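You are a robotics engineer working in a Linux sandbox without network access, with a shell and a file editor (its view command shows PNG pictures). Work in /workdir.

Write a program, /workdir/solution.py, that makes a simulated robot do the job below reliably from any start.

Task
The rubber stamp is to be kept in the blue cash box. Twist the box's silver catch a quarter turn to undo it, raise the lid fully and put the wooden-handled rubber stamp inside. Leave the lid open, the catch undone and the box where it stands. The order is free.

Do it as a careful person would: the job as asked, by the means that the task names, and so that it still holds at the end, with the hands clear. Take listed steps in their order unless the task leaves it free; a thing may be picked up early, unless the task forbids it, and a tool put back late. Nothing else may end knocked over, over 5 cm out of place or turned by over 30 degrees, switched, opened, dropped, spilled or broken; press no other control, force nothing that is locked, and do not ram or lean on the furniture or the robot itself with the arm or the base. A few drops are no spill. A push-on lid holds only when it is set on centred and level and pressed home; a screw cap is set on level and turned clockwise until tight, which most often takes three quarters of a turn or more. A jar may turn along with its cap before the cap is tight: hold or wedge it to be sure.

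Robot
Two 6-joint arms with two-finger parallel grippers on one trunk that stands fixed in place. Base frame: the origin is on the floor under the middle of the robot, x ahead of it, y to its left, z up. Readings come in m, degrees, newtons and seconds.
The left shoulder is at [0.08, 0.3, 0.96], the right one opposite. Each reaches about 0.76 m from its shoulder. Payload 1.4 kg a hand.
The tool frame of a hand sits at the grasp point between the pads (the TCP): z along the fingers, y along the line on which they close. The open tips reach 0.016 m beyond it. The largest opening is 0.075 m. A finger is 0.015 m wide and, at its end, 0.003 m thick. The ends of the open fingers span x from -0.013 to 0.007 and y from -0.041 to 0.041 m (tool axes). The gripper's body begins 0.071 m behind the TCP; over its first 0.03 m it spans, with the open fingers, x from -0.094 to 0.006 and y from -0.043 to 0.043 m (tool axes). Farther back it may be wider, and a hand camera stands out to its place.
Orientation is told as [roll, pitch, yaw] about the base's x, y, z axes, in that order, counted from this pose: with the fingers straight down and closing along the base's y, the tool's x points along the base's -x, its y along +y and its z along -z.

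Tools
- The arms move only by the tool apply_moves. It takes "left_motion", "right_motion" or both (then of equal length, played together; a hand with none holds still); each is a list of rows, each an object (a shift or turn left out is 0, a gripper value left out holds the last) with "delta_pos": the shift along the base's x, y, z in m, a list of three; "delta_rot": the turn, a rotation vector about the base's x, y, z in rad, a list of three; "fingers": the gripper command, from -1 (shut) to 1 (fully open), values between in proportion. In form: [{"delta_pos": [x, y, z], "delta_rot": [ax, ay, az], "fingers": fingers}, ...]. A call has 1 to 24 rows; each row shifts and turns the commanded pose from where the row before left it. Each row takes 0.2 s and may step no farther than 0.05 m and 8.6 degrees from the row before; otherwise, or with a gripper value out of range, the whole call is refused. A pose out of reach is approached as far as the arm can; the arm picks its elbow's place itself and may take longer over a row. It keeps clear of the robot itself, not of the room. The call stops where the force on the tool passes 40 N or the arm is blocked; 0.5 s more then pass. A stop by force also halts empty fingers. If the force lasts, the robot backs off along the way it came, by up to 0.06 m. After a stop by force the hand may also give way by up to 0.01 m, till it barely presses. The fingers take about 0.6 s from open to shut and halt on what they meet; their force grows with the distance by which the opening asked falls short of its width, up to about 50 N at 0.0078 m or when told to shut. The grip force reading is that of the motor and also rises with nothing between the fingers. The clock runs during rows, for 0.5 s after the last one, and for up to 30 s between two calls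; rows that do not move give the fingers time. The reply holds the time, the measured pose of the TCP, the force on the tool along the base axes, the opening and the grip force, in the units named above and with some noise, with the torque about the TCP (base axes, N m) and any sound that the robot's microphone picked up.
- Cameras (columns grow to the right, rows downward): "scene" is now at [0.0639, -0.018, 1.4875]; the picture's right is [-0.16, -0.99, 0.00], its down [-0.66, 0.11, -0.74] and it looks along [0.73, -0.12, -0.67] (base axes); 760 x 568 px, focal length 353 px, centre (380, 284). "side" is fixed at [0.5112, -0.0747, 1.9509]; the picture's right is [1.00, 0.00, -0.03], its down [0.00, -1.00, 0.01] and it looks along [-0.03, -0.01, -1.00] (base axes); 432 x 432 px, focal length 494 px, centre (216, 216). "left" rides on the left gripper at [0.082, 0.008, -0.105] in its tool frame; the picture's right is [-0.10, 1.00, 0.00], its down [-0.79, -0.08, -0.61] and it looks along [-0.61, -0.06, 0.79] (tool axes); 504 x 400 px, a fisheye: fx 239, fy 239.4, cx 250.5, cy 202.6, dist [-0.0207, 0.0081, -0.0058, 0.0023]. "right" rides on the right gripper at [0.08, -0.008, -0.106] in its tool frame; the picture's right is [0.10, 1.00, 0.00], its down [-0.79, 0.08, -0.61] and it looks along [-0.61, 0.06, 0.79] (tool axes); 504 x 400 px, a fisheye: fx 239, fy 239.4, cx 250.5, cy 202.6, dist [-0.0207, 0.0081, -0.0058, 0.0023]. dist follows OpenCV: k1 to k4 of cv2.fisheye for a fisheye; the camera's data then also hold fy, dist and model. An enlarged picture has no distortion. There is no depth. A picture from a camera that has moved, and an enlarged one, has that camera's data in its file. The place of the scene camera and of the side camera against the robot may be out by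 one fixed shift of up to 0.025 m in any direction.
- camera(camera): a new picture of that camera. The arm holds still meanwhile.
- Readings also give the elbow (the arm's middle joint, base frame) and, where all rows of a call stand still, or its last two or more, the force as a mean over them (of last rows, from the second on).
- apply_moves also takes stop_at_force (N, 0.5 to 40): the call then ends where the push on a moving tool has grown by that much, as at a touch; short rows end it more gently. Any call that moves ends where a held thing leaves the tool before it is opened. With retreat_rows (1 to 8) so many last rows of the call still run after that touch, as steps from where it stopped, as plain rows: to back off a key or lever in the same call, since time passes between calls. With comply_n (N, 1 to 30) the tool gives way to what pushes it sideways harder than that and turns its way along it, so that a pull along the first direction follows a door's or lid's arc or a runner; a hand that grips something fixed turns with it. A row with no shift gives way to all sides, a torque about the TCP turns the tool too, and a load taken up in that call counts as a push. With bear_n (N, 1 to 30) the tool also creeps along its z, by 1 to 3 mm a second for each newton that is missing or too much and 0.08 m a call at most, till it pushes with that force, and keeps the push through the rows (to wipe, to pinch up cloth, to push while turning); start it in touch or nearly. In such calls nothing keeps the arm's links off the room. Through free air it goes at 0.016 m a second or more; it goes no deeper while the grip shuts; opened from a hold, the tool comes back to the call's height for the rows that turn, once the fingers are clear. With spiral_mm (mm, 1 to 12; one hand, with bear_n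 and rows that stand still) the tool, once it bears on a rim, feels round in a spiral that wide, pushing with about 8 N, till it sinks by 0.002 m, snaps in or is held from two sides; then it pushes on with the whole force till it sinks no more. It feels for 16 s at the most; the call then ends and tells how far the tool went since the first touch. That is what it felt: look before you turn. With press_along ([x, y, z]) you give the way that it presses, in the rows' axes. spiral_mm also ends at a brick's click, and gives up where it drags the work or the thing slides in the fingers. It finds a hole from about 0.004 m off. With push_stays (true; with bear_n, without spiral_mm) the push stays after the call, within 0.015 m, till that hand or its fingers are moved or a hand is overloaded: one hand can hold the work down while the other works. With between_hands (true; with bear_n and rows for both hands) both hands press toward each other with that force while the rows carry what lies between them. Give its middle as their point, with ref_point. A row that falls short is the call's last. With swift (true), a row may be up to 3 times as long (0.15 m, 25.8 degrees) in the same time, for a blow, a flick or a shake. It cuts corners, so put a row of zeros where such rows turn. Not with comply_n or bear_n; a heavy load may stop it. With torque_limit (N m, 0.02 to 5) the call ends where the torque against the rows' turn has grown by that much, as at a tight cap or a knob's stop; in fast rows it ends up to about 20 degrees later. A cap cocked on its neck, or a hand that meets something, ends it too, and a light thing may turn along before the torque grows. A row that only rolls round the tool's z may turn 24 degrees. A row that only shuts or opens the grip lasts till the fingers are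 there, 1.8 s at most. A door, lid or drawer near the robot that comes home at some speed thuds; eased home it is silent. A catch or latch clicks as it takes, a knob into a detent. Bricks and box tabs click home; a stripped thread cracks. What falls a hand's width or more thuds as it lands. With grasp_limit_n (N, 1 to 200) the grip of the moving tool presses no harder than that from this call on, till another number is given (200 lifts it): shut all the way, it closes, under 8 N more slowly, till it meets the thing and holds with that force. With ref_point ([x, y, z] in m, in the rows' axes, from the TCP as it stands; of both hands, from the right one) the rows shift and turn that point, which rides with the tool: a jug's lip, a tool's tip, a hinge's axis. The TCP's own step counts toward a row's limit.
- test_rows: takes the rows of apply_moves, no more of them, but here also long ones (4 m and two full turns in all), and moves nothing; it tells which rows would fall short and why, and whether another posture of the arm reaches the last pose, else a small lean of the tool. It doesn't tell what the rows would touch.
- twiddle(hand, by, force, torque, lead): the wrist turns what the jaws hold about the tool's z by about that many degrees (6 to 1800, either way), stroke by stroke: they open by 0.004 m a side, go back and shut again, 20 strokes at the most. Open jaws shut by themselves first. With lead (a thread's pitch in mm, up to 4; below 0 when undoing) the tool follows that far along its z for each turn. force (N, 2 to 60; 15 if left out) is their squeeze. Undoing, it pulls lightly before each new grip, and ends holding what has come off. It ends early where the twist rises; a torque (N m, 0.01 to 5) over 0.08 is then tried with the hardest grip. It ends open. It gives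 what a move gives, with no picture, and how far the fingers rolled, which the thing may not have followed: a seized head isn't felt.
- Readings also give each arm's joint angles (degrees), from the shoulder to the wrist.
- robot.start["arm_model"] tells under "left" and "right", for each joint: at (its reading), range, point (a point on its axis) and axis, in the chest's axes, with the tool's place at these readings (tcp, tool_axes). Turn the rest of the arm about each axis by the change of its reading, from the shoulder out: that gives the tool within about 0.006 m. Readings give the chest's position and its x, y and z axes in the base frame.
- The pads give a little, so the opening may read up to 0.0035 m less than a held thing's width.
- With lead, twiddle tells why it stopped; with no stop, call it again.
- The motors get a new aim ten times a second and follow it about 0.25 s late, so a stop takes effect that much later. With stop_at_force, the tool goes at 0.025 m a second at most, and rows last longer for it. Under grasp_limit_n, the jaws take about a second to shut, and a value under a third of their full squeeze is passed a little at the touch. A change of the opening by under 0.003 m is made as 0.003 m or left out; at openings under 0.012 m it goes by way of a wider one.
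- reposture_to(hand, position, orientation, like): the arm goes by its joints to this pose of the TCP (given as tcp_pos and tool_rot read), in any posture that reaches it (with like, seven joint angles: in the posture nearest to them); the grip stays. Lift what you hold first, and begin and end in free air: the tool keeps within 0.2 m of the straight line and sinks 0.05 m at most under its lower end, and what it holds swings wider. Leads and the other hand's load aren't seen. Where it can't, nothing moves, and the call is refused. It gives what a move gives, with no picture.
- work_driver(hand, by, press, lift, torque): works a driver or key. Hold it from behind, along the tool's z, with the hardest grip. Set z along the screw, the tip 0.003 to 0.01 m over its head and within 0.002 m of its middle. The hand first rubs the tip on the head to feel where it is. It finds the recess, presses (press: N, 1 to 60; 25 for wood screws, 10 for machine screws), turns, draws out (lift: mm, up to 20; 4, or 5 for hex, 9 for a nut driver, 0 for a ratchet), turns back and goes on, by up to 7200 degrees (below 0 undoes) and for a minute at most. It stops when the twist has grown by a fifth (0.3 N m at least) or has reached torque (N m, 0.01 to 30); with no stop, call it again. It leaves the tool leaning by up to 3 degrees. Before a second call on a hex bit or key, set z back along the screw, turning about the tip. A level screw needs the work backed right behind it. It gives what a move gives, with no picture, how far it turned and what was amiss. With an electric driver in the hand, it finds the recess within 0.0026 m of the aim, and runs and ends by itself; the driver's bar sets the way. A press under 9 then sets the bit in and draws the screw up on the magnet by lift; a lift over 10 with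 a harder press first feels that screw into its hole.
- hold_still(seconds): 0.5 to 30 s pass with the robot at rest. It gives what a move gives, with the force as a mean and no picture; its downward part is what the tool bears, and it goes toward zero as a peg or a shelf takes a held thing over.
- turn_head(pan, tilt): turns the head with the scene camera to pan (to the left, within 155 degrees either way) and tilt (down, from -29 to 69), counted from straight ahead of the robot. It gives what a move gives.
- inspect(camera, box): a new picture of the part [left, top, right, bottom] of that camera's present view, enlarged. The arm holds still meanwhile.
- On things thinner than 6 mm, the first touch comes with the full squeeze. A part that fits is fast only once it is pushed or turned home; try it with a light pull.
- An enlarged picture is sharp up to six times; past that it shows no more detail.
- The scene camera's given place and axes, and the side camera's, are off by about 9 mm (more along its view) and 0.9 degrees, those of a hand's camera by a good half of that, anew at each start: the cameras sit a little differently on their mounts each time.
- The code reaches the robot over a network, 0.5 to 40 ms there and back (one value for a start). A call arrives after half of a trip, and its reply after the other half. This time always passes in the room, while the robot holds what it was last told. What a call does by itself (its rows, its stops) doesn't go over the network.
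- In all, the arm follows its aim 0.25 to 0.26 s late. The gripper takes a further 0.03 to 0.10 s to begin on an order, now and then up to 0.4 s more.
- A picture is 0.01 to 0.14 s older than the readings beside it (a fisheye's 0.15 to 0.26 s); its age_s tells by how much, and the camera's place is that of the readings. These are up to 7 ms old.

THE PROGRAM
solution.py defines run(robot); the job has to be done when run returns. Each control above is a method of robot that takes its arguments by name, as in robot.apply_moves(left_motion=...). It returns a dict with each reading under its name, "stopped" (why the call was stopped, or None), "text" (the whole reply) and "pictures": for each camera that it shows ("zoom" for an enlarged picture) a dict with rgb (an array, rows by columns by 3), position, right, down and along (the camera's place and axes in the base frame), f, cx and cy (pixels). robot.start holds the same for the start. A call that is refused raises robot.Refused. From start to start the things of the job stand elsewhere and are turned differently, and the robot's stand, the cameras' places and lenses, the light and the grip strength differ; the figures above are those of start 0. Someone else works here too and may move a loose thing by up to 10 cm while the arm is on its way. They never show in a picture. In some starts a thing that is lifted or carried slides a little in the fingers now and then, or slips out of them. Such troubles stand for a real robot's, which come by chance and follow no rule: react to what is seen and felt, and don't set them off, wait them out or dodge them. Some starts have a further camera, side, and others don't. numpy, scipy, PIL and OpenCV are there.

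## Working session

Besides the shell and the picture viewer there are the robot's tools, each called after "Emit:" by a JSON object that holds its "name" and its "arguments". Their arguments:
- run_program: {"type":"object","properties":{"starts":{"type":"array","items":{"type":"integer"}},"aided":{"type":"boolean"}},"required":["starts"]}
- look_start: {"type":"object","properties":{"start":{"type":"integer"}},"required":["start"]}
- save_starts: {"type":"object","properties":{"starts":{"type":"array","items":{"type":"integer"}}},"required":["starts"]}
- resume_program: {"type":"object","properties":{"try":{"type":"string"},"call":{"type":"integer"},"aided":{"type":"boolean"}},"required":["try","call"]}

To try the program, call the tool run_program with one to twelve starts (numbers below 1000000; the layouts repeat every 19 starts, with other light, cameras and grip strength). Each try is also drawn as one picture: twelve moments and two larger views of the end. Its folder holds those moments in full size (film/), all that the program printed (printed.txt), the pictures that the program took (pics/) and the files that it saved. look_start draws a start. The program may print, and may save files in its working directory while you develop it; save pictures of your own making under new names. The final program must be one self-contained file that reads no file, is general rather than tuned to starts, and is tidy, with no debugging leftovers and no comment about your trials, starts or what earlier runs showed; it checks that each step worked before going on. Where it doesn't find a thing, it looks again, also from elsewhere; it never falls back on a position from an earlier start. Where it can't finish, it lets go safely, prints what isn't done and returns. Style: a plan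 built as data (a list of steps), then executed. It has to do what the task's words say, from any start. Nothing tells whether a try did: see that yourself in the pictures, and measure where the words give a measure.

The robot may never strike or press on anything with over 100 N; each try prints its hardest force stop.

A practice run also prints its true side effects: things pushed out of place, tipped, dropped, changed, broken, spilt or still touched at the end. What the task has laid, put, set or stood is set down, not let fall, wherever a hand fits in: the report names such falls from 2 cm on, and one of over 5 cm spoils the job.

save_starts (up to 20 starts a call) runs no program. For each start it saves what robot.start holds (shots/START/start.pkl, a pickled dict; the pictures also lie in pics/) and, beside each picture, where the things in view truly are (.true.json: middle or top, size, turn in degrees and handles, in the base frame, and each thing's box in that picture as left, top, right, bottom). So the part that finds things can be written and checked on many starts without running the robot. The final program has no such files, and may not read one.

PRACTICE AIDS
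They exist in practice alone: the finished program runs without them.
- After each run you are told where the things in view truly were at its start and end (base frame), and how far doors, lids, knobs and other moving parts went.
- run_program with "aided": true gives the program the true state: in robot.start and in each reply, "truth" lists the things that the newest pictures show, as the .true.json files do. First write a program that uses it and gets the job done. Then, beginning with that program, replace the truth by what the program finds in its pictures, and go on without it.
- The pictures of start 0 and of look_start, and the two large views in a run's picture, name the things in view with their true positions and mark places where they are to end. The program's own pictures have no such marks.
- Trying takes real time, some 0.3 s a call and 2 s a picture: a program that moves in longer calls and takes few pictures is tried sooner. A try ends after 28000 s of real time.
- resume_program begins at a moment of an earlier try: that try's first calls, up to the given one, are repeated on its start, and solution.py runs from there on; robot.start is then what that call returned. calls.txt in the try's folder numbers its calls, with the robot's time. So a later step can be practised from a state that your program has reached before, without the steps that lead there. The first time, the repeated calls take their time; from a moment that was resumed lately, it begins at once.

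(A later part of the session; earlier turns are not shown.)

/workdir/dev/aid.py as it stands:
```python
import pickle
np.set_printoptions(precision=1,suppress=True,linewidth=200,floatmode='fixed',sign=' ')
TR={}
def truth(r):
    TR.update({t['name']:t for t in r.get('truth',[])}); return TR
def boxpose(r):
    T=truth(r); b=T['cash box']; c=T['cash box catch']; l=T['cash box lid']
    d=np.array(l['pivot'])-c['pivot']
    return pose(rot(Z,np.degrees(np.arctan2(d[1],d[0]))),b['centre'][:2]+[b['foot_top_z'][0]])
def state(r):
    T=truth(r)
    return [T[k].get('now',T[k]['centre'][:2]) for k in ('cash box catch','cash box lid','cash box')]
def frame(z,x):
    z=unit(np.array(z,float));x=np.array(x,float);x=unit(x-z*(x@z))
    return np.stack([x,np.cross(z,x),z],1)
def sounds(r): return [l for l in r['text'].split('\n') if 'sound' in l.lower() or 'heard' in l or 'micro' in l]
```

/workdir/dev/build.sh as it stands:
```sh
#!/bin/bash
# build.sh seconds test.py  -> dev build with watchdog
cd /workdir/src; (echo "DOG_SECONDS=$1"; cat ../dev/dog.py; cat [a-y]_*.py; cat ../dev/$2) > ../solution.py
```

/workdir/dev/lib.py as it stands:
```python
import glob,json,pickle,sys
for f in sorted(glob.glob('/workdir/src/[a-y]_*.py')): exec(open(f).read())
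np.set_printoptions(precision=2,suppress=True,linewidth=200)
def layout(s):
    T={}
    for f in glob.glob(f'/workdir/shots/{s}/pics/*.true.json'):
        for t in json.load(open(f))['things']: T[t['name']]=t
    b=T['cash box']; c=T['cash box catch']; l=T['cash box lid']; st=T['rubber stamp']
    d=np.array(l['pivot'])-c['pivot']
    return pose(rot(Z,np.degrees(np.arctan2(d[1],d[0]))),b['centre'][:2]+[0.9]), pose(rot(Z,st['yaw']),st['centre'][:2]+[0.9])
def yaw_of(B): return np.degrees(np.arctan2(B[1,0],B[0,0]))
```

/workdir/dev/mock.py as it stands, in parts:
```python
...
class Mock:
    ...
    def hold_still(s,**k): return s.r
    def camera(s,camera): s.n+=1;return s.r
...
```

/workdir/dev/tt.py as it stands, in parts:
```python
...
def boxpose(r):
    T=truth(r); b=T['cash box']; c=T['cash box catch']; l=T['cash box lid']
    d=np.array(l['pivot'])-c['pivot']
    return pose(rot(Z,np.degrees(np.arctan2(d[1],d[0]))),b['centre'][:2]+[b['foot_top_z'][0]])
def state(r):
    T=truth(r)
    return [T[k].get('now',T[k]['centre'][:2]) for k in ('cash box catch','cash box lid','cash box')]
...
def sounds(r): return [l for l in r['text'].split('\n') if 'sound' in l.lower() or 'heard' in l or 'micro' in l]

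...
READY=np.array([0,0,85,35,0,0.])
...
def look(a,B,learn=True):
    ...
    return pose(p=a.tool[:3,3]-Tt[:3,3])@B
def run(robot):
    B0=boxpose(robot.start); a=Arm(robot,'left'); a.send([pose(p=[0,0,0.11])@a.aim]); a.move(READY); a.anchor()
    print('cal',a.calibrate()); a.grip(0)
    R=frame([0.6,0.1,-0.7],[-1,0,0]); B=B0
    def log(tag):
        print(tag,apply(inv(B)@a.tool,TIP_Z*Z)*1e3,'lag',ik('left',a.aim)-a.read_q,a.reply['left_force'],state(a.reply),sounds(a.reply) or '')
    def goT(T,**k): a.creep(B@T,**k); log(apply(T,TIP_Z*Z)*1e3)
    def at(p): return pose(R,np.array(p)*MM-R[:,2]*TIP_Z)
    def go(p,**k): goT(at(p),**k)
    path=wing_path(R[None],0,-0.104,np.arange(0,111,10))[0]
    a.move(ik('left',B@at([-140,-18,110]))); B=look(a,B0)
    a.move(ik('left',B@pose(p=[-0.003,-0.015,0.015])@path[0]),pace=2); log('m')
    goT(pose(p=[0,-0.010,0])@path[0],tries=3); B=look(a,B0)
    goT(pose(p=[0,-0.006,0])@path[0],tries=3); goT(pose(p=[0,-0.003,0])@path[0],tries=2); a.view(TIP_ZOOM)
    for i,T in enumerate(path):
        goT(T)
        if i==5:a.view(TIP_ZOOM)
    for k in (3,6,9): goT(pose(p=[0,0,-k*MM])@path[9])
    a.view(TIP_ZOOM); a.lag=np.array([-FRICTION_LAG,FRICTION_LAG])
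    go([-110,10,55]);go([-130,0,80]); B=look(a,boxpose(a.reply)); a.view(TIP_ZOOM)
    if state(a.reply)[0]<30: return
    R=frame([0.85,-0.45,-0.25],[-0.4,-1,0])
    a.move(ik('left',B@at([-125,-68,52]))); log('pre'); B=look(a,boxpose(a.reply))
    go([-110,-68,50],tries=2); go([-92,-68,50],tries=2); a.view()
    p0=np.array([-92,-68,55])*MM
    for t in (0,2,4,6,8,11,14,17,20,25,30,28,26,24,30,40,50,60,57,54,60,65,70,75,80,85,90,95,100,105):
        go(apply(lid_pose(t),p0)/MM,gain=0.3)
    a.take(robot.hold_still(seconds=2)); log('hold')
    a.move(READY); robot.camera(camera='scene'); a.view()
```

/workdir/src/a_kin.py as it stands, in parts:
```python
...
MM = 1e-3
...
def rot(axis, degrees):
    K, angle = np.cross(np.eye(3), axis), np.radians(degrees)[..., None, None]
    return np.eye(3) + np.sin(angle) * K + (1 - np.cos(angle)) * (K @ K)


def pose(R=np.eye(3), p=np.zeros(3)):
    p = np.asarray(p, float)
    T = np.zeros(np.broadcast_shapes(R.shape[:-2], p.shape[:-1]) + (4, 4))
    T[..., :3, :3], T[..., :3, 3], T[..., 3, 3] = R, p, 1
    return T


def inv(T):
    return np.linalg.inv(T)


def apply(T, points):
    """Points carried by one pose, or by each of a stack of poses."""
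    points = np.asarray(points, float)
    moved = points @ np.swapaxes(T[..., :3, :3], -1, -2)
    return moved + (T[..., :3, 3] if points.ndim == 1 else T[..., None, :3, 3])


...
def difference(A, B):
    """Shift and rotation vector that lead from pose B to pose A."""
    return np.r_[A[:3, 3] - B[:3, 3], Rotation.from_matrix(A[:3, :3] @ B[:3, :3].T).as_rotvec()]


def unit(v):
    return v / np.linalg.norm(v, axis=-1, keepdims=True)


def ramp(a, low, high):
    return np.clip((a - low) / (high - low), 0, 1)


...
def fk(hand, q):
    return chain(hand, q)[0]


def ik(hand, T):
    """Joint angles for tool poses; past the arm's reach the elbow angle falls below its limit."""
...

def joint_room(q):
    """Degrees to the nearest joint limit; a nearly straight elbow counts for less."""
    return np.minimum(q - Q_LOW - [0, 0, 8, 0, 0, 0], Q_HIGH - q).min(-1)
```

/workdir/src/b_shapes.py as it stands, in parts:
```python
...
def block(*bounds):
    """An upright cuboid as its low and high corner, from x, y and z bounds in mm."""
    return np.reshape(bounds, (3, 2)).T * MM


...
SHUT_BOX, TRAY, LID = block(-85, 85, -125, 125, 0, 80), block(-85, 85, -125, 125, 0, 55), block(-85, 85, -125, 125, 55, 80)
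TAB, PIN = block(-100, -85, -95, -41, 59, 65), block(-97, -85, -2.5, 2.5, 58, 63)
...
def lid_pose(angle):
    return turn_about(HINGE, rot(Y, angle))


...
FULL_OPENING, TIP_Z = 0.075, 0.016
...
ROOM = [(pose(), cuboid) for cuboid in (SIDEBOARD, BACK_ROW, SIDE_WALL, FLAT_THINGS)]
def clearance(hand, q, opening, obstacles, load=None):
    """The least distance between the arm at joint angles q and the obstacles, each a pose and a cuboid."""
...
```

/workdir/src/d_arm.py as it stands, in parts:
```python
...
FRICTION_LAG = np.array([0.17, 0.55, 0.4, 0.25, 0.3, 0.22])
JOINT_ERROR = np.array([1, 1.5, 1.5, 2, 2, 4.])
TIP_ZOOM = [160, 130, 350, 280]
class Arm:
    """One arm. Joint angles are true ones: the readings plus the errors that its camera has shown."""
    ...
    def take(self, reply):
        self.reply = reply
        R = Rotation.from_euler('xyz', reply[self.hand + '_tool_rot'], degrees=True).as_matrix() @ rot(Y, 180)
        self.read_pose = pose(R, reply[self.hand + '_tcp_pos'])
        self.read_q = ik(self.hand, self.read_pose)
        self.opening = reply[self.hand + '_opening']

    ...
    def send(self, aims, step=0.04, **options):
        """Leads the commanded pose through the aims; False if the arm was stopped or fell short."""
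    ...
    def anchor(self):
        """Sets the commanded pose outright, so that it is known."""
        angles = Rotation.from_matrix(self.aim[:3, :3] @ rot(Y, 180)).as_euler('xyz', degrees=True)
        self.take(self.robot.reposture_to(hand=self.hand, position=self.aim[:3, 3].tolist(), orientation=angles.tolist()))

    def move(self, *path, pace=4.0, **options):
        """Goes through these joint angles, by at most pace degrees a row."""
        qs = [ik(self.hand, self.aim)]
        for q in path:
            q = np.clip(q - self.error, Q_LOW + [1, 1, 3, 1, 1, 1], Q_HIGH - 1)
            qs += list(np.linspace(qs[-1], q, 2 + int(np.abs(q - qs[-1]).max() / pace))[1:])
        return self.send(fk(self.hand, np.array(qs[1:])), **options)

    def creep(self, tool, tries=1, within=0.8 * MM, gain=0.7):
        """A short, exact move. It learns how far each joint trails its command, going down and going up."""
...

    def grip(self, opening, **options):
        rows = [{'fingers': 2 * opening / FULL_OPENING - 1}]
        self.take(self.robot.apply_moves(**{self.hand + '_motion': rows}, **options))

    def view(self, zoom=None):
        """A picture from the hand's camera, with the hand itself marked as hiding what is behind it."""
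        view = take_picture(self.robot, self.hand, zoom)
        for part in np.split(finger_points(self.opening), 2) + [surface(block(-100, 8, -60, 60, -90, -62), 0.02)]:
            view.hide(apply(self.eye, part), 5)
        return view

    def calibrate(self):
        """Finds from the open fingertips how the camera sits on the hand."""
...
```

View /workdir/view/a.png

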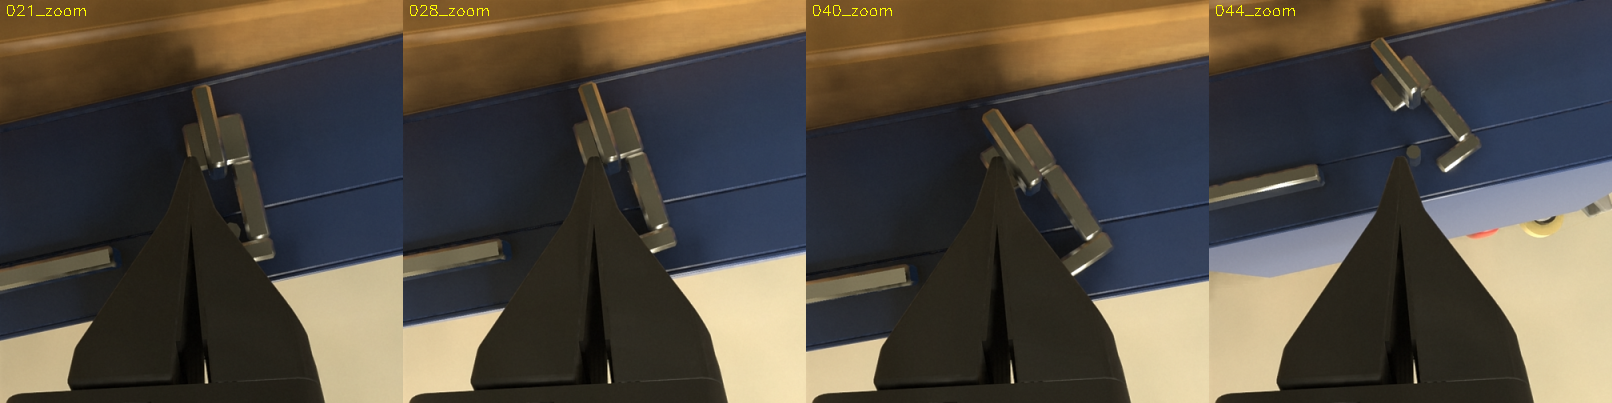

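```bash
cd /workdir/dev; cat > st1.py <<'E'
from lib import *
def jac(h,q): return np.stack([difference(fk(h,q+0.01*e),fk(h,q))/np.radians(0.01) for e in np.eye(6)],1)
for s in (6,2,13):
    B,log,pics=pickle.load(open(f'../runs/009_start{s}/o.pkl','rb'))
    for hand in ('left','right'):
        L=[l for l in log if l[0]==hand]
        idx=[i for i,l in enumerate(L) if l[1]=='big']+[len(L)];E=[];Tq=[]
        for a,b in zip(idx,idx[1:]):
            e=np.array([np.radians(l[2]-ik(hand,l[4])) for l in L[a:b]]);t=np.array([-jac(hand,ik(hand,l[4])).T@np.r_[l[5],l[6]] for l in L[a:b]])
            E.append(e-e.mean(0));Tq.append(t-t.mean(0))
        E=np.vstack(E);Tq=np.vstack(Tq)
        print(s,hand,'K',(E*Tq).sum(0)/(E*E).sum(0),'Krev',(Tq*Tq).sum(0)/(E*Tq).sum(0),'corr',(E*Tq).sum(0)/np.sqrt((E*E).sum(0)*(Tq*Tq).sum(0)))
# from contact logs (force only; torque about TCP from tip lever)
import re
rows=[]
for f in ('011','012'):
    for l in open(f'../runs/{f}_start6/printed.txt'):
        m=re.search(r'lag \[(.*?)\].*?\[(.*?)\]',l)
        if m: rows.append((np.array(re.findall(r'-?\d+\.\d',m[1]),float),np.array(m[2].split(','),float)))
R=np.array([np.r_[a,b] for a,b in rows]);print(len(R))
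E
python3 st1.py
```

```text
6 left K [ 82.49 -14.33  50.74 -10.97   2.87   0.05] Krev [  468.74  -428.08   386.95 -2429.14   514.11 27454.77] corr [ 0.42 -0.18  0.36 -0.07  0.07  0.  ]
6 right K [ 44.84  12.59  92.2  -21.34   1.18   6.43] Krev [  933.21  1045.03   404.9  -1507.61  1225.81   167.49] corr [ 0.22  0.11  0.48 -0.12  0.03  0.2 ]
2 left K [ 22.09  -0.51 143.13  11.64   3.75  -0.48] Krev [  1196.96 -15545.56    373.76   2860.23    165.34  -1609.98] corr [ 0.14 -0.01  0.62  0.06  0.15 -0.02]
2 right K [33.91 -0.63 38.03 -8.33  3.66  3.6 ] Krev [  1227.33 -15201.21    570.16  -3896.88    515.63    288.22] corr [ 0.17 -0.01  0.26 -0.05  0.08  0.11]
13 left K [55.68 -1.7  45.72 -0.94  0.9  -0.93] Krev [   295.33  -4616.53    461.67 -27758.97   1212.76  -1805.07] corr [ 0.43 -0.02  0.31 -0.01  0.03 -0.02]
13 right K [64.5  28.94 48.85  2.14 12.77  6.82] Krev [ 888.32  300.26  520.76 8331.49  477.67  162.42] corr [0.27 0.31 0.31 0.02 0.16 0.2 ]
64
```

```bash
cd /workdir/src; python3 - <<'E'
s=open('d_arm.py').read()
s=s.replace("JOINT_ERROR =","STIFFNESS = np.array([90, 90, 90, 20, 20, 15.])\nJOINT_ERROR =")
s=s.replace("    def grip(","""    def press(self, tools, forces, point=TIP_Z * Z):
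        \"\"\"Goes through tool poses in contact, each with a force at a point of the tool, by aiming the soft joints past them.\"\"\"
        path = []
        for tool, force in zip(tools, forces):
            q = ik(self.hand, tool)
            wrench = np.r_[force, np.cross(tool[:3, :3] @ point, force)]
            path.append(q + self.lag.mean(0) + np.degrees(np.degrees(wrench @ jacobian(self.hand, q)) / STIFFNESS))
        return self.move(*path, pace=1.5)

    def grip(""")
open('d_arm.py','w').write(s)
s=open('a_kin.py').read()
s=s.replace("def joint_room(",'''def jacobian(hand, q):
    """The tool's shift and turn for each degree of each joint."""
    return np.stack([difference(moved, fk(hand, q)) / 0.01 for moved in fk(hand, q + 0.01 * np.eye(6))], 1)


def joint_room(''')
open('a_kin.py','w').write(s)
E
cd ../dev; cat > pc.py <<'E'

TURNS = Rotation.random(12000, random_state=0).as_matrix()
def box_parts(B, lid=0):
    return [(B, TRAY)] + [(B @ lid_pose(lid), c) for c in (LID, TAB, PIN)]
def wing_top(angle):
    a=np.radians(angle)
    return np.stack([0*a-0.110, 0.0125*np.sin(a), 0.029+0.013*np.cos(a)+0.0025*np.sin(a)],-1)
def pad_point(side,op): return np.array([-0.003,side*(op/2+0.004),0.009])
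def best_catch(B,hands=('left','right')):
    rng=np.random.default_rng(0);out=[]
    obs=[ROOM[0],(B,SHUT_BOX),(B,TAB),(B,PIN),(B,block(-92.5,-85,-8,43,16,72))]
    for hand,side,op in itertools.product(hands,(-1,1),(0,FULL_OPENING)):
        c=pad_point(side,op); under=unit(np.array([0,side,0.13]))
        def path(R): return B@pose(R[:,None],wing_top(np.array([0,45,90]))-(R@c)[:,None])
        def score(R):
            q=ik(hand,path(R));room=joint_room(q).min(1)+4
            gap=clearance(hand,q,op,obs).min(1)/MM
            n=R@under; tilt=np.degrees(np.arccos(-n[:,2])); across=np.degrees(np.arcsin(n[:,1]))
            return np.minimum(np.minimum(room/2,gap),8)+0.03*np.minimum(room,30)+0.05*np.minimum(gap,15)-3*ramp(tilt,10,40)-np.maximum(tilt-35,0)-3*ramp(np.abs(across+5),5,25)-(op>0),room,gap
        R=TURNS[((TURNS@under)[:,2]<-0.75)&(TURNS[:,0,2]>-0.4)&(TURNS[:,2,2]<0.05)]
        room=joint_room(ik(hand,path(R))).min(1); R=R[np.argsort(-room)[:150]]
        if room.max()<-40: continue
        for sd in (0.15,0.08,0.04,0.02,0):
            s,room,gap=score(R);o=np.argsort(-s)[:5]
            if sd==0 or s[o[0]]<-15-200*sd: break
            R=np.concatenate([R[o],Rotation.from_rotvec(rng.normal(size=(50,3))*sd).as_matrix()@R[np.resize(o,50)]])
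        out.append((s[o[0]],hand,side,op,R[o[0]],room[o[0]],gap[o[0]]))
    return max(out,key=lambda f:f[0]) if out else (-99,'-',0,0,np.eye(3),0,0)
E
cat > p2.py <<'E'
from lib import *
import time
exec(open('pc.py').read())
for s in range(19):
    B,_=layout(s);t=time.time();f=best_catch(B)
    print(s,B[:2,3],'%.0f'%yaw_of(B),'%.1fs'%(time.time()-t),'%.1f %s side%d op%.3f room%.0f gap%.1f'%(*f[:4],f[5],f[6]),f[4][:,2],f[4][:,0],end=' ')
    if f[0]<5: print(*['%d:%.0f%s'%(a,*(lambda f:(f[0],f[1][0]))(best_catch(B@pose(rot(Z,a))))) for a in ((-40,-30,-20,20,30,40,50) if abs(yaw_of(B))>150 else (10,20,30))],end='')
    print()
E
OMP_NUM_THREADS=1 timeout 570 python3 p2.py
```

```text
0 [ 0.58 -0.01] 40 0.5s 9.4 right side-1 op0.000 room31 gap9.1 [ 0.98  0.07 -0.17] [-0.09  0.99 -0.08] 
1 [0.69 0.13] -117 0.3s 7.4 left side1 op0.075 room25 gap7.6 [ 0.15  0.97 -0.2 ] [ 0.97 -0.11  0.2 ] 
2 [0.59 0.06] 174 0.6s -8.8 left side-1 op0.075 room-13 gap-0.8 [-0.39  0.82 -0.42] [-0.85 -0.5  -0.19] -40:7r -30:7r -20:1r 20:-6l 30:-2l 40:5l 50:8l
3 [ 0.63 -0.1 ] -46 0.6s 9.4 left side-1 op0.000 room33 gap9.0 [ 0.97 -0.02 -0.24] [-0.    1.   -0.08] 
4 [0.71 0.1 ] -130 0.3s -2.3 left side1 op0.075 room8 gap-0.9 [-0.14  0.98 -0.11] [0.96 0.16 0.21] 10:4l 20:8l 30:8l
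5 [ 0.55 -0.03] -8 0.5s 9.4 left side-1 op0.000 room30 gap9.8 [ 1.   -0.01 -0.1 ] [-0.01  0.99 -0.14] 
6 [0.59 0.09] 8 0.6s 9.4 right side1 op0.000 room32 gap10.2 [ 1.    0.01 -0.02] [ 0.02 -1.    0.04] 
7 [ 0.61 -0.03] 21 0.5s 9.4 right side1 op0.000 room30 gap9.3 [ 0.98 -0.02 -0.18] [-0.   -1.    0.09] 
8 [ 0.57 -0.05] -89 0.6s 9.3 left side-1 op0.000 room30 gap8.4 [ 0.83  0.52 -0.22] [-0.55  0.82 -0.13] 
9 [ 0.59 -0.07] -161 0.4s -8.1 left side1 op0.075 room-12 gap-6.4 [-0.2   0.97 -0.15] [0.97 0.22 0.13] -40:-0r -30:-7l -20:-8l 20:7l 30:8l 40:8l 50:8l
10 [0.67 0.04] -107 0.4s 8.2 left side-1 op0.075 room25 gap9.3 [ 0.77  0.63 -0.02] [-0.63  0.77 -0.09] 
11 [0.55 0.1 ] -174 0.5s -3.4 left side1 op0.075 room-3 gap-1.7 [-0.16  0.98 -0.12] [0.96 0.18 0.2 ] -40:7r -30:5r -20:-3r 20:6l 30:8l 40:8l 50:8l
12 [0.59 0.09] -167 0.4s -6.5 left side1 op0.075 room-10 gap-5.0 [-0.17  0.98 -0.13] [ 0.98  0.16 -0.08] -40:0r -30:-10r -20:-9l 20:4l 30:8l 40:8l 50:8l
13 [0.67 0.02] -97 0.6s 9.0 left side-1 op0.000 room18 gap8.6 [ 0.82  0.53 -0.22] [-0.56  0.82 -0.12] 
14 [0.56 0.09] 165 0.6s -4.2 right side-1 op0.075 room-6 gap-2.8 [-0.16 -0.98 -0.12] [ 0.97 -0.18  0.18] -40:8r -30:7r -20:7r 20:-6l 30:-2l 40:-2l 50:8l
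15 [ 0.68 -0.04] -93 0.6s 9.1 left side-1 op0.000 room22 gap8.5 [ 0.85  0.48 -0.23] [-0.51  0.85 -0.12] 
16 [0.7  0.14] -103 0.3s 8.1 left side-1 op0.075 room20 gap9.5 [ 0.78  0.62 -0.07] [-0.63  0.78 -0.06] 
17 [0.58 0.09] -6 0.5s 9.4 right side-1 op0.000 room30 gap10.1 [ 1.    0.08 -0.02] [-0.09  0.99 -0.11] 
18 [ 0.59 -0.14] 175 0.4s -8.6 right side-1 op0.075 room-13 gap-6.7 [-0.29 -0.95 -0.12] [ 0.96 -0.27 -0.1 ] -40:7r -30:7r -20:3r 20:-9r 30:-7l 40:-2l 50:7l
```

```bash
cd /workdir/dev; sed -i 's/obs=\[ROOM\[0\],/obs=[(pose(p=[-0.1,0,0.012]),SIDEBOARD),/' pc.py; python3 - <<'E'
s=open('t7.py').read()
s=s[:s.index('def run(')]+'''def run(robot):
    B0=boxpose(robot.start); _,h,side,op,R,_,_=best_catch(B0); c=pad_point(side,op); print(h,side,op,R[:,2])
    a=Arm(robot,h); a.send([pose(p=[0,0,0.11])@a.aim]); a.move(READY); a.anchor()
    print('cal',a.calibrate()); a.grip(op); B=B0
    def log(tag):
        print(tag,apply(inv(B)@a.tool,c)*1e3,'rot',np.degrees(difference(inv(B)@a.tool,pose(R))[3:]),'lag',ik(h,a.aim)-a.read_q,a.reply[h+'_force'],state(a.reply),sounds(a.reply) or '')
    def at(p): return B@pose(R,np.array(p)-R@c)
    def go(p,**k): a.creep(at(p),**k); log(np.array(p)*1e3)
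    p=wing_top(0)
    a.move(ik(h,at(p+[-0.03,0,0.12])),ik(h,at(p+[-0.025,0,0.06]))); B=look(a,B0)
    a.move(ik(h,at(p+[-0.012,0,0.02])),pace=2); log('m')
    go(p+[0,0,0.008],tries=3); B=look(a,B0)
    go(p+[0,0,0.005],tries=3); go(p+[0,0,0.001],tries=2); a.view(TIP_ZOOM)
    for F in (3,6,10): a.press([at(p)],[-F*Z],c); log(F)
    for t in range(0,91,10):
        a.press([at(wing_top(t))],[B[:3,:3]@(-9*Z+4*rot(-X,t)@Y)],c); log(t)
        if t==50:a.view(TIP_ZOOM)
    a.view(TIP_ZOOM)
    a.press([at(wing_top(90))],[0*Z],c); log('off')
    go(wing_top(90)+[0,0,0.012]);go(wing_top(90)+[-0.02,0,0.03]); B=look(a,boxpose(a.reply)); a.view(TIP_ZOOM)
    if state(a.reply)[0]<30 or abs(B[0,0])<0.9: return
    c=pad_point(-side,op)
    a.move(ik(h,at([-0.125,-0.068,0.052]))); log('pre'); B=look(a,boxpose(a.reply))
    go([-0.110,-0.068,0.053],tries=2); go([-0.096,-0.068,0.053],tries=2); a.view()
    p0=np.array([-96,-68,58])*MM
    for t in (0,2,4,6,8,11,14,17,20,25,30,28,26,24,30,40,50,60,57,54,60,65,70,75,80,85,90,95,100,105):
        go(apply(lid_pose(t),p0),gain=0.3)
    a.take(robot.hold_still(seconds=2)); log('hold')
    a.move(READY); robot.camera(camera='scene'); a.view()
'''
open('t7.py','w').write(s)
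E
cat aid.py pc.py t7.py > tt.py; ./build.sh 400 tt.py; OMP_NUM_THREADS=1 timeout 100 python3 mock.py 6 | tail -2
cat > /workdir/dev/res.sh <<'E'
#!/bin/bash
cat /workdir/runs/$1/printed.txt | sed 's/  */ /g; s/\[ /[/g' | cut -c1-${2:-170}
E
chmod +x res.sh; echo 'import builtins
_f=open("log.txt","w")
def print(*a,**k): builtins.print(*a,file=_f,flush=True,**k)' >> aid.py; cat aid.py pc.py t7.py > tt.py; ./build.sh 400 tt.py; sed -i 's/printed.txt/log.txt/' res.sh
```

```text
look 0.03 sd [ 5.3  6.1  7.7] res [-1.7  6.8  5.4] err [ 0.0  0.0  0.0  0.0  0.0  0.0] tip in box [-119.5   23.2   74.6]
mock ok 6 34 calls
```

Emit:
{"name": "run_program", "arguments": {"starts": [5,1], "aided": true}}

```text
start 5: the program ran to its end; ended at 81 s after 79 calls; force stops 0; side effects: none; picture: runs/013_start5/film.png
truly, at the start (base frame, m): cash box catch middle [0.45, -0.017, 0.937], turned to 0.0 degrees (shut 0.0, open 90.0); cash box lid middle [0.541, -0.034, 0.976], turned to -0.0 degrees (shut 0.0, open 105.0); rubber stamp middle [0.734, -0.177, 0.939], turned -96.0 degrees; cash box middle [0.545, -0.032, 0.927], turned -8.0 degrees; stock card middle [0.57, 0.34, 0.9], turned -90.0 degrees; top side drawer unit drawer middle [0.712, 0.15, 0.773], slid to 0.0 (shut 0.0, open 0.475); ink pad middle [0.76, 0.25, 0.908], turned 0.0 degrees; coin middle [0.78, -0.24, 0.901], turned 60.0 degrees; coin middle [0.78, -0.2, 0.901], turned 30.0 degrees; coin middle [0.78, -0.16, 0.901], turned 0.0 degrees; microfibre cloth middle [0.701, -0.579, 0.903], its own corners [[0.531, -0.745, 0.903], [0.855, -0.747, 0.904], [0.863, -0.424, 0.903], [0.54, -0.422, 0.905]], 100% lying open; second side drawer unit drawer middle [0.712, 0.15, 0.619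], slid to 0.0 (shut 0.0, open 0.475); side cupboard door middle [0.515, -0.452, 0.485], turned to 0.0 degrees (shut 0.0, open 108.0)
truly, at the end (base frame, m): cash box catch middle [0.451, -0.013, 0.927], turned to 90.0 degrees (shut 0.0, open 90.0); cash box lid middle [0.541, -0.035, 0.976], turned to -0.0 degrees (shut 0.0, open 105.0); rubber stamp middle [0.734, -0.177, 0.939], turned -96.0 degrees; cash box middle [0.546, -0.032, 0.927], turned -7.0 degrees; stock card middle [0.57, 0.34, 0.9], turned -90.0 degrees; ink pad middle [0.76, 0.25, 0.908], turned 0.0 degrees; coin middle [0.78, -0.24, 0.901], turned 60.0 degrees; coin middle [0.78, -0.2, 0.901], turned 30.0 degrees; coin middle [0.78, -0.16, 0.901], turned 0.0 degrees; microfibre cloth middle [0.701, -0.579, 0.903], its own corners [[0.531, -0.745, 0.903], [0.855, -0.747, 0.904], [0.863, -0.424, 0.903], [0.54, -0.422, 0.905]], 100% lying open; side cupboard door middle [0.515, -0.452, 0.485], turned to 0.0 degrees (shut 0.0, open 108.0)
truly, parts that move: cash box catch turns from 0 (shut) to 90 (open) degrees: 0 at the start, 0 to 90 on the way, 90 at the end; cash box lid turns from 0 (shut) to 105 (open) degrees: -0 at the start, -0 to 60.8 on the way, -0 at the end; top side drawer unit drawer slides from 0 (shut) to 475 (open) mm: 0 at the start, 0 to 0 on the way, 0 at the end; second side drawer unit drawer slides from 0 (shut) to 475 (open) mm: 0 at the start, 0 to 0 on the way, 0 at the end; side cupboard door turns from 0 (shut) to 108 (open) degrees: 0 at the start, 0 to 0 on the way, 0 at the end

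start 1: the program ran to its end; ended at 41 s after 38 calls; force stops 0; side effects: ink pad is still touched; picture: runs/013_start1/film.png
truly, at the start (base frame, m): cash box catch middle [0.736, 0.214, 0.937], turned to 0.0 degrees (shut 0.0, open 90.0); cash box lid middle [0.69, 0.134, 0.976], turned to -0.0 degrees (shut 0.0, open 105.0); rubber stamp middle [0.699, -0.207, 0.939], turned 31.0 degrees; cash box middle [0.691, 0.129, 0.927], turned -117.0 degrees; stock card middle [0.57, 0.44, 0.9], turned -90.0 degrees; top side drawer unit drawer middle [0.712, 0.25, 0.773], slid to 0.0 (shut 0.0, open 0.475); microfibre cloth middle [0.701, -0.479, 0.903], its own corners [[0.531, -0.645, 0.903], [0.855, -0.647, 0.904], [0.863, -0.324, 0.903], [0.54, -0.322, 0.905]], 100% lying open; ink pad middle [0.76, 0.35, 0.908], turned 0.0 degrees; coin middle [0.78, -0.14, 0.901], turned 60.0 degrees; second side drawer unit drawer middle [0.712, 0.25, 0.619], slid to 0.0 (shut 0.0, open 0.475); side cupboard door middle [0.515, -0.352, 0.485], turned to 0.0 degrees (shut 0.0, open 108.0); coin middle [0.78, -0.1, 0.901], turned 30.0 degrees; coin middle [0.78, -0.06, 0.901], turned 0.0 degrees
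truly, at the end (base frame, m): cash box catch middle [0.74, 0.212, 0.927], turned to 90.0 degrees (shut 0.0, open 90.0); cash box lid middle [0.69, 0.134, 0.976], turned to -0.0 degrees (shut 0.0, open 105.0); rubber stamp middle [0.699, -0.207, 0.939], turned 31.0 degrees; cash box middle [0.691, 0.129, 0.927], turned -117.0 degrees; ink pad middle [0.76, 0.35, 0.908], turned 0.0 degrees; top side drawer unit drawer middle [0.712, 0.25, 0.773], slid to 0.0 (shut 0.0, open 0.475); stapler arm middle [0.981, 0.33, 0.941], turned to -0.0 degrees (shut 0.0, open 9.0); stapler middle [0.98, 0.33, 0.916], turned 5.0 degrees; stock card middle [0.57, 0.44, 0.9], turned -90.0 degrees; coin middle [0.78, -0.06, 0.901], turned 0.0 degrees; tape dispenser middle [1.0, 0.46, 0.936], turned -90.0 degrees; coin middle [0.78, -0.1, 0.901], turned 30.0 degrees; microfibre cloth middle [0.701, -0.479, 0.903], its own corners [[0.531, -0.645, 0.903], [0.855, -0.647, 0.904], [0.863, -0.324, 0.903], [0.54, -0.322, 0.905]], 100% lying open; second side drawer unit drawer middle [0.712, 0.25, 0.619], slid to 0.0 (shut 0.0, open 0.475); coin middle [0.78, -0.14, 0.901], turned 60.0 degrees; side cupboard door middle [0.515, -0.352, 0.485], turned to 0.0 degrees (shut 0.0, open 108.0)
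truly, parts that move: cash box catch turns from 0 (shut) to 90 (open) degrees: 0 at the start, 0 to 90 on the way, 90 at the end; cash box lid turns from 0 (shut) to 105 (open) degrees: -0 at the start, -0 to -0 on the way, -0 at the end; top side drawer unit drawer slides from 0 (shut) to 475 (open) mm: 0 at the start, 0 to 0 on the way, 0 at the end; second side drawer unit drawer slides from 0 (shut) to 475 (open) mm: 0 at the start, 0 to 0 on the way, 0 at the end; side cupboard door turns from 0 (shut) to 108 (open) degrees: 0 at the start, 0 to 0 on the way, 0 at the end; stapler arm turns from 0 (shut) to 9 (open) degrees: -0 at the start, -0 to -0 on the way, -0 at the end
```

```bash
cd /workdir/dev; ./res.sh 013_start5; ./res.sh 013_start1
```

```text
left -1 0 [1.0 0.1 -0.3]
cal True
look 0.97 sd [0.5 1.3 1.0] res [-1.1 0.3 -0.1] err [-1.5 -1.3 1.1 -1.0 1.3 0.6] tip in box [-138.4 -1.6 117.1]
m [-123.0 -0.6 67.3] rot [-0.5 -0.4 0.0] lag [0.2 0.7 0.1 -0.3 -0.2 0.2] [-1.7, 3.4, 2.7] [0.0, -0.0, [0.545, -0.032]] 
[-110.0 0.0 50.0] [-110.8 -0.3 49.1] rot [-0.1 0.1 0.0] lag [0.2 0.1 -0.2 0.0 0.1 0.1] [-0.5, -0.5, -1.1] [0.0, -0.0, [0.545, -0.032]] 
look 0.94 sd [0.4 4.4 3.1] res [0.2 -0.6 -1.0] err [-1.6 -0.9 1.0 -1.2 1.5 0.5] tip in box [-101.6 1.8 48.2]
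[-110.0 0.0 47.0] [-109.7 -0.2 47.4] rot [0.2 0.1 0.0] lag [0.0 0.1 -0.2 -0.6 0.3 -0.0] [-2.8, 4.9, -0.6] [0.0, -0.0, [0.545, -0.032]] 
[-110.0 0.0 43.0] [-110.1 -0.5 45.1] rot [-0.2 -0.2 -0.1] lag [0.1 1.0 -0.2 -0.0 0.2 -0.1] [-1.7, 2.0, 1.2] [0.0, -0.0, [0.545, -0.032]] 
3 [-110.2 -0.4 42.7] rot [-0.0 -0.2 -0.2] lag [0.1 1.0 0.5 1.4 -0.6 -0.6] [1.3, -2.0, 2.4] [0.1, -0.0, [0.545, -0.032]] 
6 [-110.0 -0.2 42.0] rot [-0.2 -0.1 -0.2] lag [0.1 1.8 1.0 2.4 -1.2 -0.9] [-1.1, 0.6, 4.1] [0.1, -0.0, [0.545, -0.032]] 
10 [-109.8 -0.6 40.9] rot [-0.3 -0.5 0.0] lag [0.1 2.6 1.8 4.8 -2.4 -1.6] [-2.6, 4.0, 6.1] [0.2, -0.0, [0.545, -0.032]] 
0 [-108.5 9.9 39.8] rot [0.7 -0.5 2.0] lag [0.5 2.2 1.9 4.7 -1.8 -1.3] [-2.1, -0.3, 6.4] [33.4, -0.0, [0.545, -0.032]] 
10 [-109.1 18.4 30.2] rot [2.2 0.8 2.6] lag [0.0 1.7 1.7 3.9 -2.1 -1.2] [3.1, -4.6, 4.0] [90.0, -0.0, [0.545, -0.032]] 
20 [-108.9 18.6 29.9] rot [1.7 0.5 2.6] lag [0.1 1.6 1.9 4.7 -2.4 -1.1] [1.5, -3.0, 5.4] [90.0, -0.0, [0.545, -0.032]] 
30 [-109.0 18.6 29.6] rot [1.3 0.2 2.5] lag [0.2 1.6 2.1 5.3 -2.7 -1.1] [3.1, -2.5, 6.9] [90.0, -0.0, [0.545, -0.032]] 
40 [-108.8 18.7 29.6] rot [1.0 0.3 2.0] lag [0.1 1.9 2.2 5.4 -2.4 -1.2] [2.2, -3.9, 5.1] [90.0, -0.0, [0.545, -0.032]] 
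50 [-109.0 18.7 29.5] rot [0.7 0.1 2.0] lag [0.2 2.0 2.4 5.6 -2.9 -1.2] [2.4, -1.8, 6.7] [90.0, -0.0, [0.545, -0.032]] 
60 [-109.2 18.3 29.3] rot [0.5 -0.1 1.8] lag [0.2 2.2 2.5 5.9 -3.2 -1.4] [2.5, -2.4, 8.5] [90.0, -0.0, [0.545, -0.032]] 
70 [-108.9 18.3 29.2] rot [0.2 -0.5 1.5] lag [0.0 2.5 2.3 6.6 -3.3 -1.6] [2.2, -4.4, 7.2] [90.0, -0.0, [0.545, -0.032]] 
80 [-109.3 17.9 29.1] rot [-0.1 -0.6 1.3] lag [-0.1 2.8 2.2 6.5 -3.5 -1.6] [0.0, -0.3, 7.2] [90.0, -0.0, [0.545, -0.032]] 
90 [-109.7 16.7 28.5] rot [-0.2 -0.7 1.2] lag [-0.1 3.0 2.2 6.2 -3.9 -1.6] [-0.9, 0.1, 10.4] [90.0, -0.0, [0.545, -0.032]] 
off [-109.3 16.8 30.9] rot [0.1 -0.9 1.2] lag [-0.1 -0.5 -0.2 1.3 -1.3 -0.2] [-0.5, 0.5, -1.5] [90.0, -0.0, [0.545, -0.032]] 
[-110.0 12.5 43.5] [-110.3 13.9 43.0] rot [-0.0 -0.2 0.3] lag [-0.2 -0.8 -0.5 0.3 -0.7 -0.0] [0.5, -0.4, -2.7] [90.0, -0.0, [0.545, -0.032]] 
[-130.0 12.5 61.5] [-129.3 11.6 63.0] rot [-0.2 -0.2 -0.3] lag [-0.2 -0.7 0.3 0.6 0.6 -0.4] [2.3, -2.2, -1.7] [90.0, -0.0, [0.545, -0.032]] 
look 0.94 sd [0.3 0.7 0.7] res [0.8 1.0 -0.5] err [-1.2 -0.8 1.2 -1.6 1.6 0.6] tip in box [-120.0 20.5 64.8]
pre [-124.3 -66.3 55.0] rot [-0.2 -0.3 -0.4] lag [-0.2 0.8 -1.0 1.4 0.5 -0.9] [-2.3, 6.3, 1.3] [90.0, -0.0, [0.545, -0.032]] 
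look 0.94 sd [0.6 6.5 4.8] res [1.0 -2.6 -0.3] err [-1.3 -0.5 0.6 -1.4 1.8 0.5] tip in box [-117.5 -67.8 49.2]
[-110.0 -68.0 53.0] [-109.9 -68.3 52.3] rot [-0.1 -0.1 0.1] lag [-0.2 -0.9 -0.5 -0.2 0.4 -0.2] [1.0, -0.1, -2.9] [90.0, -0.0, [0.545, -0.032]] 
[-96.0 -68.0 53.0] [-95.9 -68.9 53.3] rot [-0.2 -0.1 0.0] lag [0.1 -1.0 -0.4 0.4 0.3 -0.1] [0.5, -0.5, -1.5] [90.0, -0.0, [0.545, -0.032]] 
[-96.0 -68.0 58.0] [-95.8 -68.4 56.2] rot [0.2 0.2 0.0] lag [0.1 -1.2 -0.2 0.0 -0.2 0.2] [-1.5, 1.6, -2.7] [90.0, -0.0, [0.545, -0.032]] 
[-95.8 -68.0 64.4] [-96.1 -68.4 60.6] rot [0.5 0.5 -0.1] lag [0.1 -1.4 -0.1 -0.4 0.0 0.3] [-0.3, -1.5, -4.2] [90.0, -0.0, [0.545, -0.032]] 
[-95.3 -68.0 70.8] [-96.6 -67.5 61.5] rot [1.3 1.3 -0.4] lag [0.2 -1.7 -0.4 -1.2 0.7 0.5] [0.6, -1.3, -4.8] [90.0, -0.0, [0.545, -0.032]] 
[-94.7 -68.0 77.1] [-96.5 -67.3 65.4] rot [1.3 1.3 -0.4] lag [0.2 -2.1 -0.8 -0.9 1.0 0.6] [-2.3, 3.1, -5.7] [90.0, 1.2, [0.545, -0.032]] 
[-93.8 -68.0 83.4] [-95.8 -67.2 74.6] rot [1.4 1.4 -0.4] lag [0.3 -2.0 -0.7 -1.5 1.1 0.6] [1.9, -7.3, -4.4] [90.0, 4.0, [0.545, -0.032]] 
[-92.1 -68.0 92.9] [-94.5 -66.9 86.0] rot [1.2 1.3 -0.4] lag [0.4 -1.8 -0.9 -2.0 1.2 0.8] [-2.2, 4.7, -5.9] [90.0, 7.7, [0.545, -0.032]] 
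[-89.8 -68.0 102.2] [-92.2 -66.9 97.4] rot [0.6 0.8 -0.3] lag [0.4 -1.5 -1.3 -1.4 1.2 0.9] [-1.3, -0.2, -4.5] [90.0, 11.2, [0.545, -0.032]] 
[-87.1 -68.0 111.4] [-89.4 -67.3 107.7] rot [0.7 0.7 -0.2] lag [0.5 -1.6 -1.2 -1.7 0.9 0.9] [-3.8, 4.6, -3.7] [90.0, 14.5, [0.545, -0.032]] 
[-83.9 -68.0 120.4] [-85.5 -67.5 118.5] rot [0.6 0.5 -0.2] lag [0.5 -1.5 -1.1 -1.7 -0.3 0.8] [-5.6, 8.1, -4.5] [90.0, 18.1, [0.545, -0.032]] 
[-77.6 -68.0 135.1] [-78.5 -68.1 134.9] rot [0.4 0.1 0.1] lag [0.5 -0.6 -0.8 -1.5 -0.6 0.7] [-3.4, 4.2, -3.3] [90.0, 23.6, [0.546, -0.032]] 
[-70.0 -68.0 149.1] [-70.7 -69.4 145.7] rot [0.2 0.2 -0.1] lag [0.6 0.3 -1.1 -1.1 -0.4 0.9] [-5.2, 8.1, -4.1] [90.0, 27.7, [0.546, -0.032]] 
[-73.2 -68.0 143.6] [-75.6 -70.4 138.9] rot [0.3 0.4 -0.3] lag [0.2 -1.8 0.1 -1.3 1.1 0.1] [4.4, -9.8, -1.1] [90.0, 25.1, [0.546, -0.032]] 
[-76.2 -68.0 137.9] [-76.2 -68.1 135.2] rot [-0.0 0.3 -0.5] lag [0.3 -1.5 -0.5 -0.7 1.7 0.1] [2.2, -4.8, -0.4] [90.0, 24.0, [0.546, -0.032]] 
[-79.0 -68.0 132.2] [-80.1 -69.9 129.5] rot [0.0 0.3 -0.2] lag [0.2 0.2 0.2 -1.5 1.3 0.3] [0.7, -3.2, 1.1] [90.0, 22.2, [0.546, -0.032]] 
[-70.0 -68.0 149.1] [-69.6 -68.2 147.5] rot [0.1 0.4 -0.2] lag [0.4 -0.4 -0.9 -1.5 -0.0 0.9] [-0.3, -2.3, -1.6] [90.0, 28.3, [0.546, -0.032]] 
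[-51.3 -68.0 174.9] [-49.8 -69.1 174.9] rot [-0.3 -0.1 0.1] lag [0.4 -0.0 -0.3 -1.3 -0.2 1.0] [-4.6, 5.4, -3.1] [90.0, 39.5, [0.546, -0.032]] 
[-28.3 -68.0 197.1] [-27.1 -69.2 198.5] rot [-0.3 -0.3 -0.2] lag [0.4 0.1 -0.4 -0.8 -0.1 0.7] [2.1, -5.9, 0.6] [90.0, 50.1, [0.546, -0.032]] 
[-1.9 -68.0 215.0] [-1.9 -67.9 220.8] rot [-0.9 -1.0 -0.2] lag [0.4 1.0 -1.6 0.6 -0.1 0.5] [-5.3, 6.6, -3.3] [90.0, 60.8, [0.546, -0.032]] 
[-10.2 -68.0 210.1] [-10.0 -65.8 216.9] rot [-0.5 -0.8 0.6] lag [-0.1 -1.5 0.8 -1.2 0.7 0.1] [5.7, -6.6, 1.7] [90.0, 58.3, [0.546, -0.032]] 
[-18.1 -68.0 204.8] [-19.1 -64.9 211.7] rot [-0.4 -0.8 0.4] lag [-0.1 -0.8 -0.2 -0.6 0.1 -0.1] [6.7, -11.1, 3.1] [90.0, 54.9, [0.546, -0.032]] 
[-1.9 -68.0 215.0] [-1.1 -65.8 223.6] rot [-1.1 -1.2 0.0] lag [0.2 1.4 -1.8 1.1 -0.1 0.4] [-5.2, 5.6, -2.9] [90.0, -0.0, [0.546, -0.032]] ['heard: thud']
[12.4 -68.0 222.1] [14.4 -66.2 227.9] rot [-0.7 -1.1 0.2] lag [0.1 1.1 -1.5 1.4 -0.3 0.2] [-9.6, 13.2, -5.9] [90.0, -0.0, [0.546, -0.032]] 
[27.2 -68.0 228.0] [27.1 -67.3 199.0] rot [3.2 2.9 0.1] lag [0.3 1.3 -1.4 1.1 -0.4 0.3] [0.1, -0.9, 1.1] [90.0, -0.0, [0.546, -0.032]] 
[42.5 -68.0 232.5] [37.4 -60.3 197.0] rot [2.9 2.7 0.3] lag [0.1 -1.2 3.4 -0.8 -0.5 0.3] [-2.5, 3.0, -0.3] [90.0, -0.0, [0.546, -0.032]] 
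[58.2 -68.0 235.7] [43.5 -54.4 205.2] rot [1.8 2.0 -0.0] lag [0.2 -2.5 3.3 -2.0 -0.3 0.4] [2.5, -2.7, -1.1] [90.0, -0.0, [0.546, -0.032]] 
[74.0 -68.0 237.6] [51.1 -47.1 204.9] rot [1.7 1.9 -0.0] lag [0.2 -1.6 1.3 -1.5 -0.3 0.4] [3.3, -4.0, -0.8] [90.0, -0.0, [0.546, -0.032]] 
[90.0 -68.0 238.0] [61.3 -43.3 189.3] rot [1.9 2.4 -0.2] lag [0.2 2.4 -4.9 2.3 -0.0 0.4] [-5.4, 4.5, -0.4] [90.0, -0.0, [0.546, -0.032]] 
[105.9 -68.0 237.0] [67.9 -37.0 185.1] rot [2.5 2.9 0.1] lag [0.3 1.0 -0.3 0.6 -0.4 0.4] [-3.6, 3.4, 1.1] [90.0, -0.0, [0.546, -0.032]] 
[121.7 -68.0 234.7] [77.9 -31.4 177.0] rot [2.3 3.0 0.0] lag [0.1 -0.9 3.3 -1.6 -0.1 0.5] [-2.9, 1.6, 0.5] [90.0, -0.0, [0.546, -0.032]] 
[137.3 -68.0 231.0] [80.1 -25.1 201.3] rot [0.5 0.5 0.1] lag [0.3 -0.2 1.9 -0.8 -0.5 0.4] [-2.3, 2.3, 1.8] [90.0, -0.0, [0.546, -0.032]] 
hold [80.3 -24.9 200.4] rot [0.5 0.6 0.1] lag [0.3 0.3 0.8 -0.3 -0.4 0.5] [-2.8, 1.9, 0.4] [90.0, -0.0, [0.546, -0.032]] 
left 1 0.075 [0.2 1.0 -0.3]
cal True
look 0.94 sd [7.4 4.8 11.1] res [2.8 0.7 0.7] err [0.3 0.2 0.1 -0.2 -1.4 -1.0] tip in box [-128.5 7.5 112.0]
m [-124.4 -0.8 60.9] rot [-0.3 -0.4 -0.1] lag [-0.3 -1.2 2.3 -1.6 0.4 0.0] [-4.8, -0.7, -0.4] [0.0, -0.0, [0.691, 0.129]] 
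[-110.0 0.0 50.0] [-110.8 -0.6 47.9] rot [-0.2 0.1 0.0] lag [-0.3 -0.1 -0.4 0.2 0.3 -0.0] [-4.7, -0.8, -0.3] [0.0, -0.0, [0.691, 0.129]] 
look 0.97 sd [5.8 5.4 11.4] res [1.0 0.8 0.6] err [0.5 0.3 -0.6 0.2 -1.5 -0.7] tip in box [-111.6 15.1 88.5]
[-110.0 0.0 47.0] [-109.2 -1.3 43.0] rot [-0.4 -0.3 -0.0] lag [-0.3 -0.9 -0.5 0.7 0.3 -0.0] [-5.5, -0.6, -2.4] [0.0, -0.0, [0.691, 0.129]] 
[-110.0 0.0 43.0] [-110.5 0.1 46.4] rot [0.3 0.0 0.0] lag [-0.1 -0.3 -0.1 -0.1 0.0 0.2] [5.5, 0.0, -1.0] [0.0, -0.0, [0.691, 0.129]] 
3 [-109.3 -1.2 41.4] rot [-0.7 -0.3 -0.1] lag [-0.1 1.2 1.0 0.3 0.5 0.4] [-11.3, -1.0, 0.8] [-0.0, -0.0, [0.691, 0.129]] 
6 [-111.9 -1.3 40.9] rot [-0.4 0.0 0.3] lag [-0.3 2.5 1.4 2.3 0.7 0.8] [4.4, -0.2, 4.3] [-0.0, -0.0, [0.691, 0.129]] 
10 [-112.6 1.0 38.6] rot [0.3 0.5 0.2] lag [-0.2 3.7 2.3 5.6 1.3 1.4] [1.1, 1.1, 7.9] [0.0, -0.0, [0.691, 0.129]] 
0 [-111.8 3.6 38.6] rot [0.7 0.8 0.5] lag [-0.6 3.0 2.0 4.7 1.3 1.3] [-11.7, -0.9, 5.5] [0.0, -0.0, [0.691, 0.129]] 
10 [-112.6 5.9 38.2] rot [1.0 1.0 0.4] lag [-0.6 3.3 1.9 5.7 1.5 1.4] [-7.7, 0.3, 6.4] [1.9, -0.0, [0.691, 0.129]] 
20 [-112.5 6.3 37.7] rot [0.4 0.5 0.4] lag [-0.7 3.7 2.0 5.3 1.6 1.6] [-12.0, 0.3, 7.4] [5.3, -0.0, [0.691, 0.129]] 
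30 [-112.4 8.0 37.8] rot [0.6 0.6 0.2] lag [-0.7 4.0 2.3 5.7 2.0 1.6] [-7.5, 0.4, 8.0] [11.1, -0.0, [0.691, 0.129]] 
40 [-112.6 10.3 37.0] rot [0.8 0.7 0.1] lag [-0.7 4.0 2.7 6.3 2.1 1.8] [-9.7, 0.9, 8.3] [20.3, -0.0, [0.691, 0.129]] 
50 [-112.8 13.1 36.1] rot [1.6 0.9 0.0] lag [-0.6 4.3 2.3 8.1 2.2 2.1] [-10.3, -0.4, 8.4] [32.8, -0.0, [0.691, 0.129]] 
60 [-115.1 21.5 33.9] rot [2.6 2.0 1.6] lag [0.0 0.0 0.0 0.0 0.0 0.0] [4.3, -0.1, -0.1] [90.0, -0.0, [0.691, 0.129]] 
70 [-115.1 20.9 33.3] rot [1.6 1.6 1.5] lag [0.0 0.0 0.0 0.0 0.0 0.0] [4.0, 0.1, 0.5] [90.0, -0.0, [0.691, 0.129]] 
80 [-114.1 21.1 32.6] rot [2.3 1.9 0.8] lag [0.0 0.0 0.0 0.0 0.0 0.0] [4.5, 0.2, 1.5] [90.0, -0.0, [0.691, 0.129]] 
90 [-114.7 21.0 32.9] rot [2.4 1.9 0.9] lag [0.0 0.0 0.0 0.0 0.0 0.0] [4.3, 0.4, 1.4] [90.0, -0.0, [0.691, 0.129]] 
off [-112.6 15.5 31.4] rot [0.5 0.9 0.7] lag [0.0 -0.3 0.2 0.8 -0.9 -0.3] [14.0, -0.2, 0.0] [90.0, -0.0, [0.691, 0.129]] 
[-110.0 12.5 43.5] [-109.5 10.2 32.4] rot [-1.8 -0.6 0.5] lag [0.2 -0.9 -1.4 -0.4 -0.9 -0.4] [-0.9, -1.0, -2.7] [90.0, -0.0, [0.691, 0.129]] 
[-130.0 12.5 61.5] [-123.9 1.3 29.1] rot [-3.0 -1.5 -0.2] lag [0.1 1.9 -4.0 1.9 -0.6 -0.5] [1.3, -0.5, -0.6] [90.0, -0.0, [0.691, 0.129]] 
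look 1.00 sd [6.0 5.2 11.2] res [0.4 0.1 0.4] err [0.5 0.2 -0.7 0.1 -1.7 -0.8] tip in box [-122.0 21.6 68.5]
```

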